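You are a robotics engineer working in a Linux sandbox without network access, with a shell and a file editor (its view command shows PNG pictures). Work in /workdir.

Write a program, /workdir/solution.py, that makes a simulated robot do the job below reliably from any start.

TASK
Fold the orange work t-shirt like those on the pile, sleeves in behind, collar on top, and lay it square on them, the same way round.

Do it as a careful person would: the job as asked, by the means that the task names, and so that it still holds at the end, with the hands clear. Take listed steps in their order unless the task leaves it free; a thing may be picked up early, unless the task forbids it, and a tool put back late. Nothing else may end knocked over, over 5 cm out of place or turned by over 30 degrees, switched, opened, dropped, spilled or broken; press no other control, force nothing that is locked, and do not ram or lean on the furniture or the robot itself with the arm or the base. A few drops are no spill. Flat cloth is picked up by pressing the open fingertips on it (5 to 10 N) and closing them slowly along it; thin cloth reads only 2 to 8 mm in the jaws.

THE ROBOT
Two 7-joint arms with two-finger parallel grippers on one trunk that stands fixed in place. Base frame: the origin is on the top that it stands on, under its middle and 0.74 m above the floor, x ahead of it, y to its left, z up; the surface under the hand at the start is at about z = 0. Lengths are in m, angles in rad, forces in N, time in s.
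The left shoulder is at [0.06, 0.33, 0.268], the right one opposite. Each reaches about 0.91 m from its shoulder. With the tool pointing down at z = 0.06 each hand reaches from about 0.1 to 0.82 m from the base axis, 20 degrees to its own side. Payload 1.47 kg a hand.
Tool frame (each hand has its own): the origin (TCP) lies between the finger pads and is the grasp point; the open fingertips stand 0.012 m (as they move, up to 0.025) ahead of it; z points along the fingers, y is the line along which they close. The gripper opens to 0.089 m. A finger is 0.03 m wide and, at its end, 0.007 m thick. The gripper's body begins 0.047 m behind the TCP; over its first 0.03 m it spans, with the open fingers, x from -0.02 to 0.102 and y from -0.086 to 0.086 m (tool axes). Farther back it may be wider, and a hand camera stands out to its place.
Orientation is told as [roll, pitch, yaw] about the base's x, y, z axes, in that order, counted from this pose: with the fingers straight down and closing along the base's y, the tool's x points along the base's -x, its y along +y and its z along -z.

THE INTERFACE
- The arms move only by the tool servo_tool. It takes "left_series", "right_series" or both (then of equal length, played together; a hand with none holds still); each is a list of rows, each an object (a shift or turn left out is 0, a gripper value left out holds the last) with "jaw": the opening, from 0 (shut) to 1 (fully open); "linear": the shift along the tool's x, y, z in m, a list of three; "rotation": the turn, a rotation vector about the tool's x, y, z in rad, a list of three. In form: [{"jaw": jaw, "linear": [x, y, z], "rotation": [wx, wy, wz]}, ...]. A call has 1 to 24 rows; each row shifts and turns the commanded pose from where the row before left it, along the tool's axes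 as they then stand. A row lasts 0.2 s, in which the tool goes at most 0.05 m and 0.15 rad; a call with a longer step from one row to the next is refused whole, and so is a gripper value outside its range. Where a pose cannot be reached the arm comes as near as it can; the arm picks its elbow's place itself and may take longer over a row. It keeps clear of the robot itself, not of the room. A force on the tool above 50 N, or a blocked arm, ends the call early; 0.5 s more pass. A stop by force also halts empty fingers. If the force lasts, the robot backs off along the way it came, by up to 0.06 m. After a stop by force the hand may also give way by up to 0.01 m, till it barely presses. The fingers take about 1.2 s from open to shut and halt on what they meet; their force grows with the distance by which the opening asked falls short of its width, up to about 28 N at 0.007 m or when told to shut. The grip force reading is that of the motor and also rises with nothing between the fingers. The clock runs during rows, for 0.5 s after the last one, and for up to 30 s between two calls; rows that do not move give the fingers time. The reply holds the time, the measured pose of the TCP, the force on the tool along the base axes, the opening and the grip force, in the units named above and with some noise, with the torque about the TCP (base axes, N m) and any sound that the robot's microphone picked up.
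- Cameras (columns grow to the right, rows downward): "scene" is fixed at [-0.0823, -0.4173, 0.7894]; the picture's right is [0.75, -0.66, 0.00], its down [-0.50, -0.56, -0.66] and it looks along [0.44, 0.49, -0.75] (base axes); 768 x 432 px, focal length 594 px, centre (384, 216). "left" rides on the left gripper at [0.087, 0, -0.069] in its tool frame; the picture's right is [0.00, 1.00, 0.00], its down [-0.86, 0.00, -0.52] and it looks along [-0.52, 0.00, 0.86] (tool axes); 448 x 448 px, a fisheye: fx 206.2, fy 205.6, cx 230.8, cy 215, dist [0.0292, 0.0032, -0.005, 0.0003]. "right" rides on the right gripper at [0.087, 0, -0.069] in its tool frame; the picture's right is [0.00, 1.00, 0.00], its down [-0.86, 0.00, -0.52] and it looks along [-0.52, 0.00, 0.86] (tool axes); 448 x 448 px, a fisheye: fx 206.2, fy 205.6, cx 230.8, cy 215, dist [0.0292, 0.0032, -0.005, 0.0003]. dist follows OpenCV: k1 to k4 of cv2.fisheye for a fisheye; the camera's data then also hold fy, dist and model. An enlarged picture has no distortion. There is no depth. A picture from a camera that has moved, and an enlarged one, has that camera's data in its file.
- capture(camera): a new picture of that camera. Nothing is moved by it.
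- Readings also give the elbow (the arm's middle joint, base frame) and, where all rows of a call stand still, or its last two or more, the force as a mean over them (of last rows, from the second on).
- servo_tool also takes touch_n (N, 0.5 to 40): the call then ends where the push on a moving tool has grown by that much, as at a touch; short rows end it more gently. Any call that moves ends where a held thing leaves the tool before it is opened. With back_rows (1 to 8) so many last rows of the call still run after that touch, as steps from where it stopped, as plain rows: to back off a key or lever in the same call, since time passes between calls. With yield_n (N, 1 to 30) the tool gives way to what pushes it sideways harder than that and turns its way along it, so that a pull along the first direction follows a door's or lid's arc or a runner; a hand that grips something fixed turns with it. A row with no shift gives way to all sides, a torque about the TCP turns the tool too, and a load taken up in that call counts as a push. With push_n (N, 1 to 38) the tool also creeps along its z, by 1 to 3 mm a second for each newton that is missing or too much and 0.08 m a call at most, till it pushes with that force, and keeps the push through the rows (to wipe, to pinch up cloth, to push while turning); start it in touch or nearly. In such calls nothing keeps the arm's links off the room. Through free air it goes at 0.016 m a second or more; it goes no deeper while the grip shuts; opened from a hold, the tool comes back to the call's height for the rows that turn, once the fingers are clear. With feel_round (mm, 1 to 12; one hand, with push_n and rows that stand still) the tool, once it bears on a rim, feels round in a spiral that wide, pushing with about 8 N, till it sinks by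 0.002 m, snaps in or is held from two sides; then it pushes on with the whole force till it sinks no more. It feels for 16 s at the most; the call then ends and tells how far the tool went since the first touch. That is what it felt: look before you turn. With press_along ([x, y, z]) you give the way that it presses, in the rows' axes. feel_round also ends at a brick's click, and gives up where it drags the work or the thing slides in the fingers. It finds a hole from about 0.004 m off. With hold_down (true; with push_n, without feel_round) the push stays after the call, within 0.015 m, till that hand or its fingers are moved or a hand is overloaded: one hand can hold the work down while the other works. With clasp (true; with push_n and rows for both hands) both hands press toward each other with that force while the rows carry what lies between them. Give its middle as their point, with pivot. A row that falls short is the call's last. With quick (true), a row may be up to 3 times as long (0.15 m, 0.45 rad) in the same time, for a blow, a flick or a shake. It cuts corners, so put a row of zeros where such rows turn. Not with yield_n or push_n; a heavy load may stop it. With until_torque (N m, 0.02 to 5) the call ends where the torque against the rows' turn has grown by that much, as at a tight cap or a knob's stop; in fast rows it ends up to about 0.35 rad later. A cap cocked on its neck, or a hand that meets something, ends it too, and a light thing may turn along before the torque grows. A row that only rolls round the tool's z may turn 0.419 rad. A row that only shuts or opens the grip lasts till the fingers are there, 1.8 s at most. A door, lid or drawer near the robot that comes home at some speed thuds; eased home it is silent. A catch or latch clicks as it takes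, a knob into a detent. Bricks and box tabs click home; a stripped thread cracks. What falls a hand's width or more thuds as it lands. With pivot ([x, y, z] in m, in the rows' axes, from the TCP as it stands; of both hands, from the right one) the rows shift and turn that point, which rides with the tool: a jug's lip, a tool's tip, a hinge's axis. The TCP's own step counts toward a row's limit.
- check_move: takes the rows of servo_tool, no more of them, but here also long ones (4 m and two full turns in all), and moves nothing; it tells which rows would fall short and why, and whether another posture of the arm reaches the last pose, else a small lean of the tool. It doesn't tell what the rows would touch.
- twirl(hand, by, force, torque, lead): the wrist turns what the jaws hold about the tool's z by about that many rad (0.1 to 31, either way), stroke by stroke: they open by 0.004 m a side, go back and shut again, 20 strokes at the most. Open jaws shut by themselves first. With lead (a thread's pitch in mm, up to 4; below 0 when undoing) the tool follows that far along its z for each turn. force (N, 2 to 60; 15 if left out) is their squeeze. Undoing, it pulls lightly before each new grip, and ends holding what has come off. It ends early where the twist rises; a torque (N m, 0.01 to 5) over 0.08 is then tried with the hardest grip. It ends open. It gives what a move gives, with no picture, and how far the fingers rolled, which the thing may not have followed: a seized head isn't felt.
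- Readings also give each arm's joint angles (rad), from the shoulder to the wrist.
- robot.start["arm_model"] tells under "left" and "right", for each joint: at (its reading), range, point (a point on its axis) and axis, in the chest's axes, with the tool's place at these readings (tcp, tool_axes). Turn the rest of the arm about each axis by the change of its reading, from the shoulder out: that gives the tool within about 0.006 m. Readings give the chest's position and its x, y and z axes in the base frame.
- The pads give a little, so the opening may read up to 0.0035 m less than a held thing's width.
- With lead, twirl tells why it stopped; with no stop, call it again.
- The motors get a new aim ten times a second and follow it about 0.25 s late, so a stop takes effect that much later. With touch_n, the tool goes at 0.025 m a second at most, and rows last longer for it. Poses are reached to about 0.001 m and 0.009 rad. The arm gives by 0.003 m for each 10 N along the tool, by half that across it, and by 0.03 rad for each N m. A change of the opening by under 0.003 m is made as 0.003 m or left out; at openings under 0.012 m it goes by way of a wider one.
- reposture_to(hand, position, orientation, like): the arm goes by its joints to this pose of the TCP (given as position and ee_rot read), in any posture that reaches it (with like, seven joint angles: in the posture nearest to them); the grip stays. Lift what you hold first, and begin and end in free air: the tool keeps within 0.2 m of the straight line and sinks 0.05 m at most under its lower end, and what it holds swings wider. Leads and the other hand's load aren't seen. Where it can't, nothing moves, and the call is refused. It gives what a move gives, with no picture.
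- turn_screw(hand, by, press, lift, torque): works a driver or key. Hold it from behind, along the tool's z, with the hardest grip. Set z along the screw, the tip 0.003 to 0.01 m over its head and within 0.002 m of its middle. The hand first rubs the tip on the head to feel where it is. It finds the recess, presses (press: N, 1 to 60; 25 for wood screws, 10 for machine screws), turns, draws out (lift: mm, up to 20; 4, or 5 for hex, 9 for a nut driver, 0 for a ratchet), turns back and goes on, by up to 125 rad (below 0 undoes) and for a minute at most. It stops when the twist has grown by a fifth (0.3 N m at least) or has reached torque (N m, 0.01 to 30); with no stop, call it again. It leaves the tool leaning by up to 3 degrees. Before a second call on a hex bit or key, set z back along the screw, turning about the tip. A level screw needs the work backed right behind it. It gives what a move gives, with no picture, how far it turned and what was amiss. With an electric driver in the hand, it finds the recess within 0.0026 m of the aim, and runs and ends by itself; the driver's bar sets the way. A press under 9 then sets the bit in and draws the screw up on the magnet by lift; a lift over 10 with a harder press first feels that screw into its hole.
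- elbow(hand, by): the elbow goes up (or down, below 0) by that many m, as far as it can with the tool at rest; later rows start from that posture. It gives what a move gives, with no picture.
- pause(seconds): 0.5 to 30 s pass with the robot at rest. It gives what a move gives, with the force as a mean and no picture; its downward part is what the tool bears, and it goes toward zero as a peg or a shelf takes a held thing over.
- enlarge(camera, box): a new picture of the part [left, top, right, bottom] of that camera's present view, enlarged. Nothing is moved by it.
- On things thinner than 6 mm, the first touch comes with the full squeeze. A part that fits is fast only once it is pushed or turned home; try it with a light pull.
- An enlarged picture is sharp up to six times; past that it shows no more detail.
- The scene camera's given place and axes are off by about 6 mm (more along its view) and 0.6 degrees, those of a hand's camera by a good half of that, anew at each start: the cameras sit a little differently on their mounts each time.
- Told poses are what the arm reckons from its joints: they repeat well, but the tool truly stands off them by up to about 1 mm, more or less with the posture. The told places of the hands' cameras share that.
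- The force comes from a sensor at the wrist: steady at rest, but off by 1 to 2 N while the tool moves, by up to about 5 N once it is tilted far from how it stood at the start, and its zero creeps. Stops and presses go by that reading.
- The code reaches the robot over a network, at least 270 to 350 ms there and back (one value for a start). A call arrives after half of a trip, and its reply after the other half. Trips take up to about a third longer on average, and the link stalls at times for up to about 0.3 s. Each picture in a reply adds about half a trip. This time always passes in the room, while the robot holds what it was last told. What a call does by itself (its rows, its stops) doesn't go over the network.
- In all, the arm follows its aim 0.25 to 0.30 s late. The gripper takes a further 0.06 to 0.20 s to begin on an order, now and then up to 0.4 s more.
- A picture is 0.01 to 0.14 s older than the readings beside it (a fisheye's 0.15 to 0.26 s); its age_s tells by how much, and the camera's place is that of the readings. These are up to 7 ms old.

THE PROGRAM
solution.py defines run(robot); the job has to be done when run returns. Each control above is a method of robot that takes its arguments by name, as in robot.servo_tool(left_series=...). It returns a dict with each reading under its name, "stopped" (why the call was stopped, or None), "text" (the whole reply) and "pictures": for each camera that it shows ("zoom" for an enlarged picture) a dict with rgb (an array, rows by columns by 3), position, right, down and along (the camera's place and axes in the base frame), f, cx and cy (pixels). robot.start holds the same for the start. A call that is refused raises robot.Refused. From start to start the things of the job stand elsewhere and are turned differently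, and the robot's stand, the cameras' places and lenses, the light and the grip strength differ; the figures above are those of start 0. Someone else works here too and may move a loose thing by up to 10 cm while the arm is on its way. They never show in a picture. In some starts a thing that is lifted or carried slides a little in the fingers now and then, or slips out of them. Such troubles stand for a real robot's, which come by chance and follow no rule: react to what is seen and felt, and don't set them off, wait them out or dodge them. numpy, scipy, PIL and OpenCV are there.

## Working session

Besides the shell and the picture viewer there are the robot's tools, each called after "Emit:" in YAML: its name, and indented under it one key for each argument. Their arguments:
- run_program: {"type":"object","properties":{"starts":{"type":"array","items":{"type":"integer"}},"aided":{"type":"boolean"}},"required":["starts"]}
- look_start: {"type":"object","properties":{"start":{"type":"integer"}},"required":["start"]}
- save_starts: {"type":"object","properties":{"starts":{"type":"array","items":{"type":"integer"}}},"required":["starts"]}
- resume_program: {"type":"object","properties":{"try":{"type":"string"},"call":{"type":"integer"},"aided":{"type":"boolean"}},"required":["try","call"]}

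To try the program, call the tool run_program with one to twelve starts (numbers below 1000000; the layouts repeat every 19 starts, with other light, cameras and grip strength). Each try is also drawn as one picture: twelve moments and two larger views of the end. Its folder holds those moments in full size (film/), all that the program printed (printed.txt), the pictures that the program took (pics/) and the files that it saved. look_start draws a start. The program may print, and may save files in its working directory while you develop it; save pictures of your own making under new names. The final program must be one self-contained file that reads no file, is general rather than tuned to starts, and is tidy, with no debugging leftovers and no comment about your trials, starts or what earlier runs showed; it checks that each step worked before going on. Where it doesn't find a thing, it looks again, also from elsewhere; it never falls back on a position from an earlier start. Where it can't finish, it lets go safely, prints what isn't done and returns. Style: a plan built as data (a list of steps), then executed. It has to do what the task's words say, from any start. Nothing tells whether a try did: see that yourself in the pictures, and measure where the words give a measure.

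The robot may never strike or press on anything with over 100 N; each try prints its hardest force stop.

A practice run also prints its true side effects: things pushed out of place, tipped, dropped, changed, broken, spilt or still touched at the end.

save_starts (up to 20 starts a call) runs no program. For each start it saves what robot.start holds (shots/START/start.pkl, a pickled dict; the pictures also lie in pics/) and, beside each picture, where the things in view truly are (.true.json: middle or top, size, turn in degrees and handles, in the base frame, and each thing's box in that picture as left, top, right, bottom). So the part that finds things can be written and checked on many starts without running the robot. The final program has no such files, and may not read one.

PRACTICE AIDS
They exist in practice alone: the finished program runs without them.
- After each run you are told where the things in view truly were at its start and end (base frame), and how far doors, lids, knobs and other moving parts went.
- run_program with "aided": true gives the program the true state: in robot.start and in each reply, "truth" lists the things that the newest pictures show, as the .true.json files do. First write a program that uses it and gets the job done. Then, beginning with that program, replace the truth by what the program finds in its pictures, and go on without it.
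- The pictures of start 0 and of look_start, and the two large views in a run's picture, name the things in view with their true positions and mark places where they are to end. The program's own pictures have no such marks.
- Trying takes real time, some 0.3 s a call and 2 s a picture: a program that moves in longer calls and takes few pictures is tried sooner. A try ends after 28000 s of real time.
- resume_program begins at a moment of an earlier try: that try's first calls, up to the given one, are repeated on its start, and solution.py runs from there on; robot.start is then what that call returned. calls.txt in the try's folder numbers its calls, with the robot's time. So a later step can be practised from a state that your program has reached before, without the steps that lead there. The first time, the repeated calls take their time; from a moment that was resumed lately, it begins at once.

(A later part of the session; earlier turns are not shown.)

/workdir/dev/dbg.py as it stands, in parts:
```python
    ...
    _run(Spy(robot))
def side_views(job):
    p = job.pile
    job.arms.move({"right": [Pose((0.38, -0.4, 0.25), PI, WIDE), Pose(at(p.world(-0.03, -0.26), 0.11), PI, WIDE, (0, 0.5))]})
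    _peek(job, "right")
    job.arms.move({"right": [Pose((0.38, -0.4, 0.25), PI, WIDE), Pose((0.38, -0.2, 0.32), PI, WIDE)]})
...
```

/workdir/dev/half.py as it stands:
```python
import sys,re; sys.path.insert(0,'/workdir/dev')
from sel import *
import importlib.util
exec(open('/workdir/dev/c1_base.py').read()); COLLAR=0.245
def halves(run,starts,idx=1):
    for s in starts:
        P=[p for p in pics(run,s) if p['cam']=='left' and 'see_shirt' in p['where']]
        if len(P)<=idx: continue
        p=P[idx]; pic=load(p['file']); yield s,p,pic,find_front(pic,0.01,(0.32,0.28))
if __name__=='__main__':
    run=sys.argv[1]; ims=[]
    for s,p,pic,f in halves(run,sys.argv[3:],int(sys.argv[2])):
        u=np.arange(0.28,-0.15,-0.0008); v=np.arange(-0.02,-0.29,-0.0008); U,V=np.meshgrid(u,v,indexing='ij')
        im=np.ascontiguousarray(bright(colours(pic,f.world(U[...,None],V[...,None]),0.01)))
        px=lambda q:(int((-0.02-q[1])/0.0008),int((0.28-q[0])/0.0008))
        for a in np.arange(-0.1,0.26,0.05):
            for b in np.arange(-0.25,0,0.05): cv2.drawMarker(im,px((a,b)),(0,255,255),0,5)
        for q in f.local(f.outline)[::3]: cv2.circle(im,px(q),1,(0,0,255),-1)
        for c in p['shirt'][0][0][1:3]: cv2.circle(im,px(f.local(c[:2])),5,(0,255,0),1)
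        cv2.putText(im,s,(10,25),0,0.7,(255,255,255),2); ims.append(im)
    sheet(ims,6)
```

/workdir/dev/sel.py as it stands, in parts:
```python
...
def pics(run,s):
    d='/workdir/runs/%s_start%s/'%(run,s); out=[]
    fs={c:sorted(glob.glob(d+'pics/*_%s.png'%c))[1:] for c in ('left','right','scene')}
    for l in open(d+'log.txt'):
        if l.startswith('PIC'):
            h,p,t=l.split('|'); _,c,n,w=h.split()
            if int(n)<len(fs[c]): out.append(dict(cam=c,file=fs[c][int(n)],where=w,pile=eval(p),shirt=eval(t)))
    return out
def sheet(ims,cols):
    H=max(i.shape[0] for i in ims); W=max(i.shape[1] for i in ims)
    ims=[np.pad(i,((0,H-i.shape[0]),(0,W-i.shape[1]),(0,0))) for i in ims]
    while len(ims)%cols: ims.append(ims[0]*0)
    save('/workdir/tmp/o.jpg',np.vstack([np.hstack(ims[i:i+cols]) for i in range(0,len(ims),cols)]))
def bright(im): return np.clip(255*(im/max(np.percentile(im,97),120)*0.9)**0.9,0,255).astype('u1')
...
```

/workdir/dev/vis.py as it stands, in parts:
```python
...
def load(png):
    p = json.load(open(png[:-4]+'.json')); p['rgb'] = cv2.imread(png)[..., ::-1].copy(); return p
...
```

View /workdir/tmp/o.jpg

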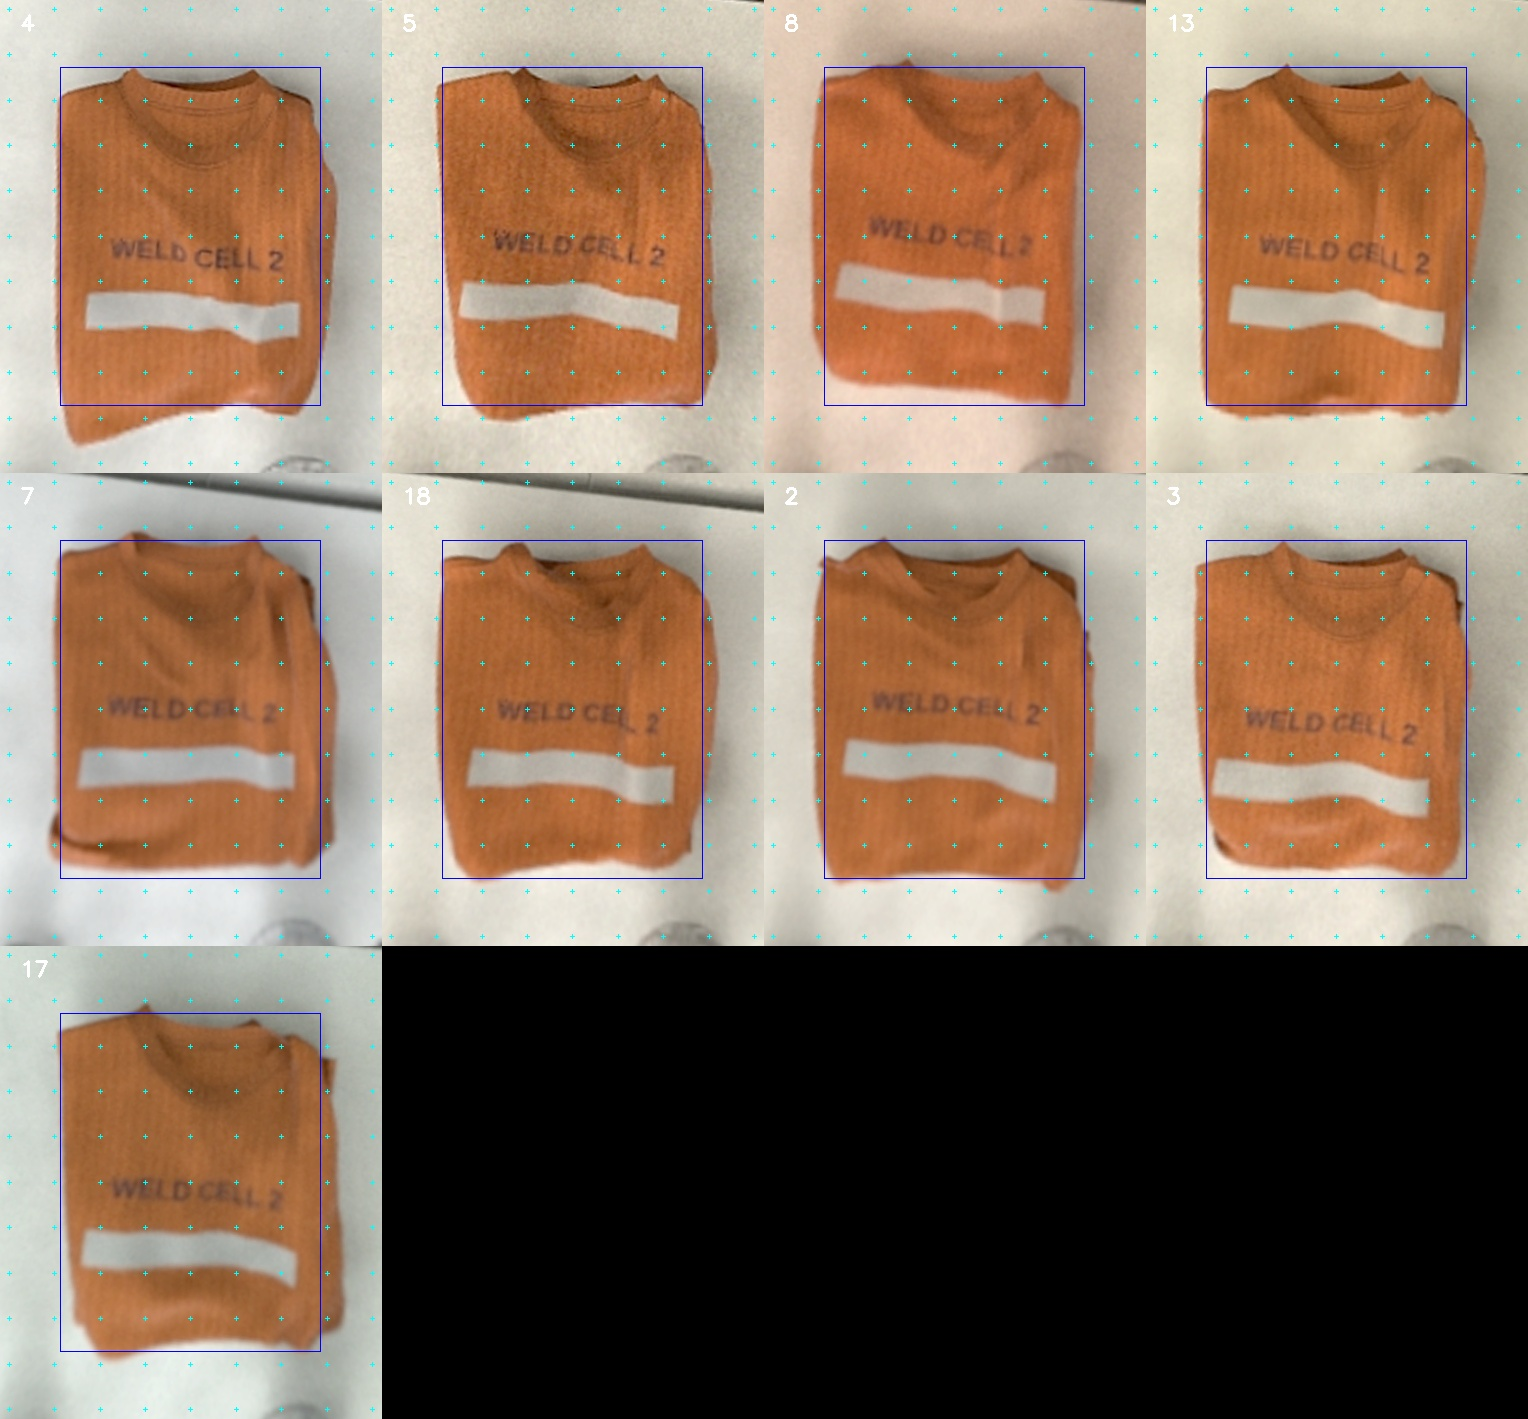

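```bash
cd /workdir && python3 - <<'E'
import sys; sys.path.insert(0,'/workdir/dev')
from half import *
ims=[]
for s in '4 5 8 13 7 18 2 3 17'.split():
    p=[p for p in pics('017',s) if 'side_views' in p['where']][0]
    im=np.rot90(load(p['file'])['rgb'],-1)[20:330,20:430]
    im=np.ascontiguousarray(bright(cv2.resize(np.ascontiguousarray(im),None,fx=1.5,fy=1.5,interpolation=cv2.INTER_CUBIC))); cv2.putText(im,s,(10,25),0,0.7,(255,255,255),2); ims.append(im)
sheet(ims,3)
E
for s in 10 16 11; do echo "-- $s"; tail -12 runs/017_start$s/log.txt | cut -c1-150; done
```

```text
-- 10
SEEN see_shirt [0.339, 0.262] 3.6 deg box [-0.101, -0.193] [0.243, 0.263]
== pinch:405/_p:703 t=142.0 real 1244 
    l [0.5373, 0.1291, 0.0894] F [0.0, -0.2, -0.1] M [0.03, 0.01, 0.0] w 0.0855 0.3 q [0.33, 0.38, 0.11, 1.97, -0.19, 0.87, 0.63]
    r [0.2672, 0.1322, 0.091] F [0.0, 0.1, -0.1] M [-0.01, 0.0, 0.0] w 0.0399 0.0 q [1.65, 0.35, -0.52, 2.06, 0.24, 0.79, 0.92]
PIC right 7 pinch:409/_p:703 | [] | []
== pinch:415/_p:703 t=144.5 real 1264 
    l [0.538, 0.1285, 0.0192] F [-1.3, -0.1, 2.8] M [-0.09, 0.0, -0.04] w 0.0861 0.7 q [0.34, 0.52, 0.09, 1.99, -0.23, 0.71, 0.66]
    r [0.2651, 0.1345, 0.0297] F [-0.8, -0.3, 9.4] M [0.05, 0.01, 0.03] w 0.0413 2.2 q [1.59, 0.48, -0.44, 2.09, 0.34, 0.63, 0.85]
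== pinch:422/_p:703 t=147.3 real 1311 STOPPED stopped in row 8 (left hand): the held thing left the tool; the commanded pose is now the measured one
    l [0.5352, 0.1587, 0.0477] F [-0.2, 0.1, 0.1] M [-0.03, -0.03, 0.01] w 0.0244 1.1 q [0.3, 0.42, 0.08, 2.05, -0.21, 0.74, 0.61]
    r [0.2651, 0.1317, 0.055] F [0.3, 0.4, -0.3] M [0.0, -0.01, -0.03] w 0.004 27.3 q [1.61, 0.42, -0.47, 2.09, 0.29, 0.7, 0.89]
PINCH {'left': ([0.536, 0.131], 'fix 0.000', [0.188, -0.142]), 'right': ([0.266, 0.132], 'fix -0.002', [-0.081, -0.125])}
-- 16
SEEN see_shirt [0.331, 0.263] -1.5 deg box [-0.115, -0.188] [0.244, 0.243]
== pinch:405/_p:703 t=149.9 real 1291 
    l [0.4854, 0.114, 0.0884] F [0.6, -0.6, 0.4] M [0.07, 0.08, 0.02] w 0.0848 0.1 q [0.38, 0.26, 0.14, 2.14, -0.2, 0.81, 0.62]
    r [0.2467, 0.1395, 0.0884] F [-0.5, -0.2, 0.0] M [0.03, -0.08, 0.01] w 0.04 0.0 q [2.32, 0.84, -1.31, 2.01, 0.95, 1.1, 0.59]
PIC right 8 pinch:409/_p:703 | [] | []
== pinch:415/_p:703 t=152.4 real 1314 
    l [0.4856, 0.1125, 0.0192] F [-0.9, -1.3, 4.9] M [-0.17, 0.04, -0.03] w 0.0856 1.5 q [0.39, 0.41, 0.11, 2.16, -0.26, 0.64, 0.67]
    r [0.2289, 0.1415, 0.0292] F [-3.2, -1.9, 14.1] M [-0.21, -0.1, -0.02] w 0.0413 2.1 q [2.24, 0.82, -1.09, 2.05, 0.96, 0.91, 0.61]
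== pinch:422/_p:703 t=154.9 real 1363 
    l [0.4848, 0.1445, 0.0459] F [-0.2, -0.3, 0.0] M [0.03, -0.02, -0.01] w 0.024 0.6 q [0.34, 0.31, 0.11, 2.22, -0.23, 0.68, 0.6]
    r [0.2283, 0.1398, 0.0539] F [-0.4, -0.2, -0.1] M [0.02, -0.07, 0.0] w 0.0036 10.3 q [2.28, 0.77, -1.15, 2.06, 0.91, 0.94, 0.65]
PINCH {'left': ([0.484, 0.116], 'fix 0.000', [0.157, -0.143]), 'right': ([0.229, 0.14], 'fix -0.018', [-0.099, -0.125])}
-- 11
    r [0.4057, -0.319, 0.2703] F [-0.3, 0.3, 0.1] M [-0.04, -0.04, 0.0] w 0.0883 0.0 q [1.12, -0.75, -0.84, 2.32, -0.54, 1.4, 1.53]
== see_stripe:394/see_pile:397 t=131.7 real 1188 
    r [0.4497, -0.1596, 0.4406] F [-0.2, -0.1, 0.2] M [0.02, -0.02, 0.0] w 0.0883 0.3 q [1.78, -0.32, -1.09, 1.54, -0.29, 1.75, 0.65]
PIC right 6 see_stripe:394/see_pile:397 | [] | []
SEEN see_pile [0.388, -0.16] 6.3 deg box [-0.17, -0.137] [0.175, 0.136]
PIC left 6 see_shirt:387/g:696 | [] | []
SEEN see_shirt [0.331, 0.263] 0.7 deg box [-0.122, -0.206] [0.247, 0.281]
== pinch:405/_p:703 t=137.2 real 1196 
    l [0.5241, 0.1202, 0.0908] F [-0.2, 0.4, 0.0] M [-0.07, -0.02, -0.01] w 0.0856 0.1 q [0.18, 0.36, 0.3, 2.0, -0.28, 0.87, 0.66]
    r [0.2533, 0.1365, 0.0902] F [-0.2, -0.2, 0.0] M [0.03, -0.01, -0.01] w 0.0397 0.1 q [1.83, 0.39, -0.69, 2.07, 0.34, 0.8, 0.93]
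PIC right 7 pinch:409/_p:703 | [] | []
PINCH {'left': ([0.523, 0.122], 'fix 0.000', [0.19, -0.143]), 'right': ([0.253, 0.137], 'fix 0.000', [-0.079, -0.125])}
```

View /workdir/tmp/o.jpg

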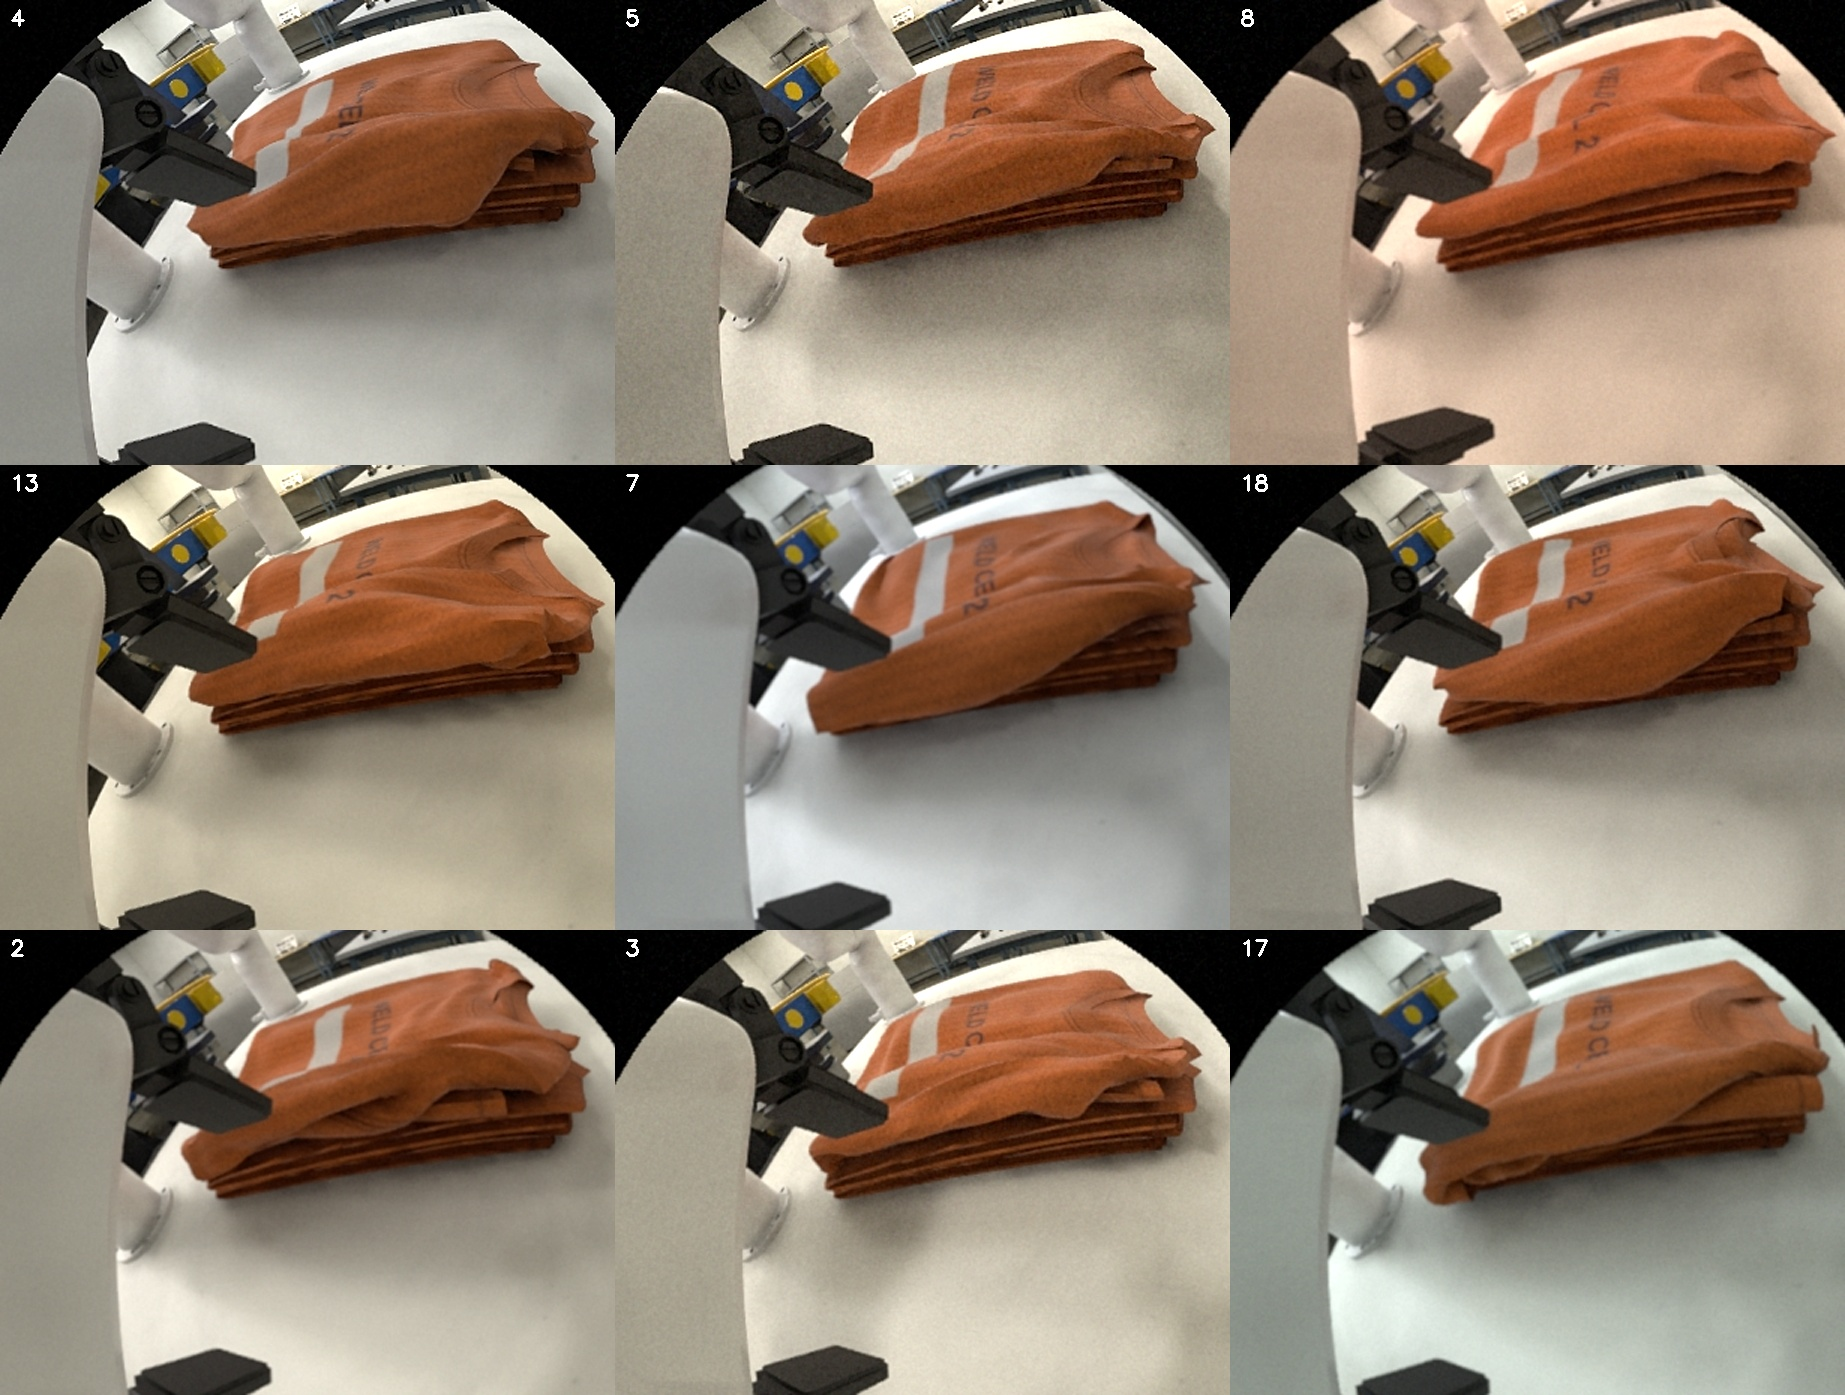

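```bash
cd /workdir && sed -n 70,200p dev/e5.py | cut -c1-190; echo ==== e6; cat dev/e6.py | cut -c1-190; echo ==== e7; cut -c1-190 dev/e7.py
```

```text
        go2(A, step=0.035, right=[(at(lead, 0.36), yaw), (at(lead, 0.48), yaw)]); A.show("lifted"); A.look("scene"); A.look("left")
        yaw_end = yaw + wrap(ang(pile.u) - ang(F.u), H) - 2 * PI
        go2(A, step=0.035, right=[((0.45, -0.25, 0.48), (yaw + yaw_end) / 2), ((0.45, -0.4, 0.48), yaw_end)])
        goal = pile.world(-0.103, 0); d = -pile.u; kind = "hang"
    else:
        gf, gn = F.world(us, v1 - 0.017), F.world(us, v0 + 0.017); yaw = near_yaw(ang(F.u) + H, PI)
        go2(A, left=[((0.52, 0.28, 0.25), yaw), (at(gf, 0.1), yaw), (at(gf, 0.05), yaw)], right=[(at(gn + (0.02, -0.08), 0.25), yaw), (at(gn, 0.1), yaw), (at(gn, 0.05), yaw)])
        grab(A, {"left": gf, "right": gn}, 0.04, 0.001)
        c, w, a0 = (gf + gn) / 2, np.linalg.norm(gf - gn) / 2, ang(gf - gn)
        pts = [(c + 0.14 * F.u, 0.25, a0), (c + 0.16 * F.u, 0.42, a0 + 0.2), ((0.48, -0.1), 0.43, 0.8), ((0.54, -0.1), 0.43, 1.2), ((0.61, -0.1), 0.41, H), ((0.25, -0.1), 0.035, H)]
        go2(A, step=0.035, **{h: [(at(np.array(p) + sg * w * vec(a), z), yaw + a - a0) for p, z, a in pts] for h, sg in (("left", 1), ("right", -1))}); A.show("halved"); A.look("scene")
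        y = 1.5 * PI
        go2(A, left=[(A.cmd["left"][0], y, 0.04), (A.cmd["left"][0] + (-0.01, 0, 0.1), y), ((0.33, 0.3, 0.3), 4.0)],
            right=[(A.cmd["right"][0], y, 0.04), (A.cmd["right"][0] + (-0.01, 0, 0.1), y), ((0.44, -0.12, 0.38), PI)])
        F = Front(A.look("right"), 0.012, (0.35, -0.1), (1, 0)); print("FOLDED", F); A.show("folded")
        u0 = F.ends(0)[0]; ut = F.local(F.top)[0]; um = (u0 + ut - 0.02) / 2; v0, v1 = F.sides(um); vm = (v0 + v1) / 2
        how, hgt = {3: ("spine", 1), 4: ("spine", 0.22), 5: ("collar", 1), 6: ("side", 0.16), 7: ("side", 1), 8: ("corner", 0.10), 9: ("side", 0.09), 10: ("side", 0.23), 11: ("spine", 0.13)}
        gl, dl, gap, L = {"spine": ((u0 + 0.012, vm), (-1, 0), 0.05, 0.365), "collar": ((ut - 0.05, vm), (1, 0), 0.07, 0.33), "side": ((um, v0 + 0.012), (0, -1), 0.05, 0.28),
                          "corner": ((u0 + 0.022, F.sides(u0 + 0.03)[0] + 0.022), (-0.7, -0.7), 0.06, 0.45)}[how]
        g = F.world(*gl); d0 = unit(F.world(*dl) - F.c); d = unit(pile.world(*dl) - pile.c)
        yaw = near_yaw(ang(d0) + H, 2.6)
        go2(A, right=[(at(g, 0.14), yaw, gap), (at(g, 0.06), yaw)])
        grab(A, {"right": g}, gap, 0.004)
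        yaw_end = yaw + wrap(ang(pile.u) - ang(F.u), 0)
        goal = pile.world(gl[0] - (u0 + ut) / 2 + 0.08, gl[1] - vm)
        kind = "hang" if hgt == 1 else "drag"
        if kind == "hang":
            go2(A, step=0.035, right=[(at(g - 0.6 * L * d0, L), yaw), (at(g - 0.6 * L * d0, L + 0.11), yaw)]); A.show("lifted"); A.look("scene"); A.look("left")
    if kind == "hang":
        go2(A, step=0.035, right=[(at(goal - (L + 0.02) * d, L + 0.09), yaw_end)]); A.show("over"); A.look("scene")
        go2(A, step=0.025, right=[(at(goal - (L + 0.01) * d, L + 0.05), yaw_end), (at(goal - 0.02 * d, 0.075), yaw_end), (at(goal, 0.07), yaw_end)])
    elif how == "spine":
        go2(A, step=0.03, right=[(at(g + 0.5 * hgt * F.u + (0, -0.05), hgt), yaw + 0.4), ((0.42, -0.35, hgt), yaw + 0.9), (at(goal - 0.40 * d + (0, 0.06), hgt), yaw_end + 0.7), (at(goal - 0.
        go2(A, step=0.025, right=[(at(goal - (hgt - 0.05) * d, hgt), yaw_end), (at(goal, 0.07), yaw_end)])
    else:
        go2(A, step=0.03, right=[(at(g + (0, -0.03), hgt), yaw), (at(goal - 0.33 * unit(d + (0, -0.5)) + (0.03, 0), hgt), yaw_end)]); A.show("over"); A.look("scene")
        go2(A, step=0.025, right=[(at(goal - (hgt - 0.05) * d, hgt), yaw_end), (at(goal, 0.07), yaw_end)])
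    A.show("placed"); A.look("scene")
    p = A.cmd["right"][0]; m = pile.world(0.11, 0)
    go2(A, right=[(p, yaw_end, 0.05), (p + at(0.01 * d, 0.08), yaw_end), (at(m, 0.40), PI)])
    pic = A.look("right"); A.show("end"); A.look("scene")
    robot.enlarge(camera="right", box=[90, 30, 370, 310])
    print("END", Front(pic, 0.05, pile.c, pile.u))
==== e6
H = PI / 2
def truth(A, tag):
    r = A.robot.capture(camera="right")
    print(tag, [(t["centre"], t["yaw"], t["tilt"]) for t in r["truth"] if "folded" in t["name"]], "F", A.last["right_force"], A.last["right_position"])
    return r["pictures"]["right"]
def run(robot):
    A = Arms(robot); var = variant(robot); say("variant", var)
    survey(A)
    pile = Front(truth(A, "start"), 0.036, (0.2, -0.6), (1, 0)); c = pile.world(0.078, 0)
    if var < 2:
        w = (0.0, FULL)[var]; z = 0.039 + tip(w)
        A.go(right=[(at(c, 0.1), rot(PI), w), (at(c, z + 0.01),)])
        A.go(right=[(at(c, z - 0.015),)], opts=dict(touch_n=(10, 5)[var])); A.sync(["right"]); A.show("touch")
        p = A.cmd["right"][0] - (0, 0, 0.002)
        for d in ((0.05, 0), (0.1, 0), (0.1, -0.06)):
            A.go(step=0.015, right=[(p + at(d, 0),)]); truth(A, "drag")
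    else:
        d, half, lean, dist = {2: (pile.u, 0.186, 0.0, 0.15), 3: (pile.u, 0.186, 0.5, 0.15), 4: (-perp(pile.u), 0.143, 0.4, 0.12), 5: (-pile.u, 0.186, 0.4, 0.09)}[var]
        if var == 4: c = c + 0.02 * pile.u
        yaw = near_yaw(ang(d), 2.4); R = rot(yaw, lean * d)
        z = 0.006 + 0.012 * np.cos(lean) + 0.015 * np.sin(lean)
        p = at(c - (half + 0.04) * d, z)
        A.go(right=[(p + (0, 0, 0.12), R, FULL), (p + (0, 0, 0.02),), (p,)]); truth(A, "behind")
        for k in (0.03, 0.06, 0.1, 0.04 + dist):
            A.go(step=0.015, right=[(p + at(k * d, 0),)]); truth(A, "push %.2f" % k)
    A.go(right=[(A.cmd["right"][0] + (0, 0, 0.1),), (at(c + (0.1, 0), 0.4), rot(PI))]); truth(A, "end")
==== e7
def run(robot):
    A = Arms(robot); var = variant(robot); say("variant", var)
    #      shoulder grasp, v, hem inset, k half, k side
    how, vs, db, k1, k2 = [("u", 0.185, 0.10, 0.325, 0.32), ("keep", 0.195, 0.10, 0.337, 0.32), ("v", 0.185, 0.10, 0.337, 0.32), ("u", 0.15, 0.10, 0.337, 0.32),
                           ("u", 0.185, 0.06, 0.325, 0.33), ("keep", 0.195, 0.06, 0.337, 0.33), ("v", 0.15, 0.10, 0.347, 0.33), ("u", 0.185, 0.10, 0.31, 0.31),
                           ("keep", 0.195, 0.10, 0.32, 0.31), ("v", 0.185, 0.06, 0.32, 0.31), ("u", 0.17, 0.06, 0.325, 0.32), ("u", 0.20, 0.10, 0.32, 0.33)][var]
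    say(how, vs, db, k1, k2)
    survey(A)
    PL = shirt_outline(A.look("left"))
    s = corner_on(PL, A.truth["own_corners"][2])
    pile = pile_pose(A, (0.25, -0.63)); c0, a0 = pile.world(0.078, 0), ang(pile.u)
    g, t = edge_spot(PL, s["i"], 0.18, 0.018)
    ys = near_yaw(ang(t) + H, PI + 0.3)
    go2(A, right=[(at(g, 0.12), ys, 0.04), (at(g, 0.045), ys)], left=[((0.3, 0.17, 0.36), 2.6)])
    A.nip({"right": g})
    go2(A, step=0.04, right=[((0.5, -0.19, 0.16), ys - 0.4), ((0.55, -0.16, 0.34), 2.3)]); A.show("pulled")
    P = shirt_outline(A.look("left"))
    b = corner_on(P, A.truth["own_corners"][1])
    g, t = edge_spot(P, b["i"], -db, 0.016); yaw = near_yaw(ang(t) + H, 2.7); print(b, g, yaw)
    go2(A, left=[(at(g + [0.02, 0.02], 0.2), yaw, 0.04), (at(g, 0.09), yaw)]); A.show("over B")
    P = shirt_outline(A.look("left")); b = corner_on(P, b["p"])
    g2, t = edge_spot(P, b["i"], -db, 0.016); print(g, g2)
    A.nip({"left": g2 if np.linalg.norm(g2 - g) < 0.025 else g})
    yl = 0.42; yr = yl - 0.586; up = db - 0.036; zl = 0.68 - db
    go2(A, left=[((0.3, 0.17, 0.22), 2.0), ((0.36, yl - 0.07, 0.42), H), ((0.42, yl, zl + 0.02), H), ((0.58, yl, zl), H)],
        right=[((0.45, -0.18, 0.38), 1.9), ((0.38, yr, 0.5), H), ((0.42, yr, zl + 0.02 + up), H), ((0.56, yr, zl + up), H)])
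    go2(A, step=0.035, left=[((0.58, yl, zl - 0.16), H), ((0.185 + up, yl, 0.03), H)], right=[((0.56, yr, zl - 0.16 + up), H), ((0.175, yr, 0.03), H)]); A.show("laid")
    look = {"left": [((0.45, 0.25, 0.3), 2.3), ((0.47, 0.02, 0.40), PI)], "right": [((0.2, -0.2, 0.15), H)]}
    let_go(A, ["left"] if how == "keep" else HANDS, look)
    F = Front(A.look("left"), 0.005, (0.38, 0.02), (0, -1)); print("LAID", F); A.show("looked")
    inset = 0.028 if how == "u" else 0.016
    def spot(v):
        i = np.argmin(np.linalg.norm(F.P - F.tips[int(v < 0)], axis=1))
        return edge_spot(F.P, i, np.sign(v) * ((abs(v) - 0.075) / 0.92 + 0.3 * inset), inset)[0]
    yaw = near_yaw(ang(F.u) + (H if how == "u" else 0), PI if how == "u" else H)
    gl = spot(vs)
    if how == "keep":
        gr = A.cmd["right"][0][:2]
        go2(A, left=[(at(gl, 0.12), yaw), (at(gl, 0.05), yaw)]); grab(A, {"left": gl})
    else:
        gr = spot(-vs)
        A.go(left=[W("left", at(gl, 0.12), yaw), (at(gl, 0.05), upright("left", at(gl, 0.02), yaw))], right=[W("right", at(gr, 0.12), yaw), (at(gr, 0.05), upright("right", at(gr, 0.02), yaw)
        grab(A, {"left": gl, "right": gr})
    print("spots", F.local(gl), F.local(gr))
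    m, w, a = (gl + gr) / 2, max(np.linalg.norm(gl - gr) / 2 + 0.002, vs - 0.003), ang(gl - gr)
    y0 = {"left": yaw - a, "right": (H if how == "keep" else yaw) - a}
    yc = 0.29; top = np.array([0.535, yc]); X = np.array([1.0, 0])
    pair(A, w, y0, [(m + (0.02, 0.12), a + 0.1, 0.25), ((0.42, 0.12), 0.7, 0.48), ((0.46, 0.24), 1.3, 0.67), (top - 0.03 * X, H, 0.69)], step=0.04); A.show("hang"); A.look("scene")
    rev = top - (k1 - 0.03 + 0.01) * X
    pair(A, w, y0, [(rev + (0.62 - k1) * X, H, 0.62), (rev, H, k1), (top, H, 0.035)], step=0.035); A.show("halved")
    let_go(A, HANDS, {"left": [((0.47, yc, 0.42), PI)], "right": [((0.42, -0.15, 0.3), PI)]})
    F = Front(A.look("left"), 0.01, (0.35, yc), (1, 0)); print("HALF", F); A.show("half")
    print("hem", F.local(np.array(A.truth["own_corners"])[:, :2]).round(3).tolist())
    # the pile comes over
    a1 = np.clip(0.1, a0 - 0.2, a0 + 0.2); mid = c0 + (0.385 - c0[0]) / np.cos((a0 + a1) / 2) * vec((a0 + a1) / 2)
    shove(A, c0, a0, 0, mid, a1, a0, before=[((0.3, -0.55, 0.25), 1.5)], after=[((0.3, mid[1], 0.26), 1.5), (above(mid), 2.6)])
    pile = pile_pose(A, mid); c, a = pile.world(0.078, 0), ang(pile.u)
    c1 = np.array([0.385, -0.16])
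    shove(A, c, a, H, c1, 0.08, a + H, after=[(above(c1), PI)])
    pile = pile_pose(A, c1); c1, a1 = pile.world(0.078, 0), ang(pile.u); A.show("pile here")
    # side fold
    v = -0.143; us = F.ends(v)[0]; u1 = min(2 * us + 0.385, 0.205)
    gl, gr = F.world(u1, v), F.world(us + 0.02, v); yaw = near_yaw(ang(F.u), PI); print("side spots", us, u1)
    A.go(left=[W("left", at(gl, 0.2), yaw, 0.04), (at(gl, 0.05), upright("left", at(gl, 0.02), yaw))], right=[W("right", at(gr + (0.02, -0.06), 0.2), yaw, 0.04), (at(gr, 0.05), upright("righ
    grab(A, {"left": gl, "right": gr}, floor=0.001)
    m, w, a = (gl + gr) / 2, np.linalg.norm(gl - gr) / 2 + 0.003, ang(gl - gr)
    y0 = {"left": yaw - a, "right": yaw - a}
    e = c1 + (-0.178 + 0.02 + w) * pile.u - 0.141 * perp(pile.u); d = -perp(pile.u); z0 = 0.039
    rev = e - (k2 - 0.03 + 0.02) * d
    pair(A, w, y0, [(m + (0, 0.06), a, 0.25), (m + (0, 0.02), a, 0.56), (rev + 0.22 * d, a1, 0.61)], step=0.04); A.show("hang2"); A.look("scene")
    pair(A, w, y0, [(rev + 0.22 * d, a1, z0 + k2 + 0.22), (rev, a1, z0 + k2)], step=0.035); A.look("scene")
    pair(A, w, y0, [(e, a1, z0 + 0.035)], step=0.03); A.show("tucked"); A.look("scene")
    let_go(A, HANDS, {"left": [((0.48, 0.05, 0.3), PI), ((0.42, 0.3, 0.36), PI)], "right": [((0.3, -0.33, 0.25), PI), (above(c1, 0.40), PI)]})
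    G = pile_pose(A, c1, 0.055); A.show("stack"); A.look("scene")
    robot.enlarge(camera="right", box=[90, 50, 370, 330])
    L = pile.local(G.P) - (0.078, 0); print("BOX", L.min(0).round(3), L.max(0).round(3), "stripe", pile.local(G.c).round(3))
    rel = G.local(c1), a1 - ang(G.u)
    # and back
    t = (0.37 - c0[0]) / np.cos(a0); mid = c0 + t * vec(a0)
    shove(A, c1, a1, -H, mid, a0, a1 + 3 * H, after=[(above(mid), PI)])
    G = pile_pose(A, mid, 0.055); c, a = G.world(*rel[0]), ang(G.u) + rel[1]
    shove(A, c, a, PI, c0, a0, a, w=0.065, z=0.031, before=[((0.5, c[1], 0.28), 1.5)], after=[(at(c0 + (0.15, 0), 0.28), 1.5), (above(c0), PI)])
    G = pile_pose(A, c0, 0.055); print("HOME", G.world(*rel[0]) - c0, ang(G.u) + rel[1] - a0); A.show("end"); A.look("scene")
```

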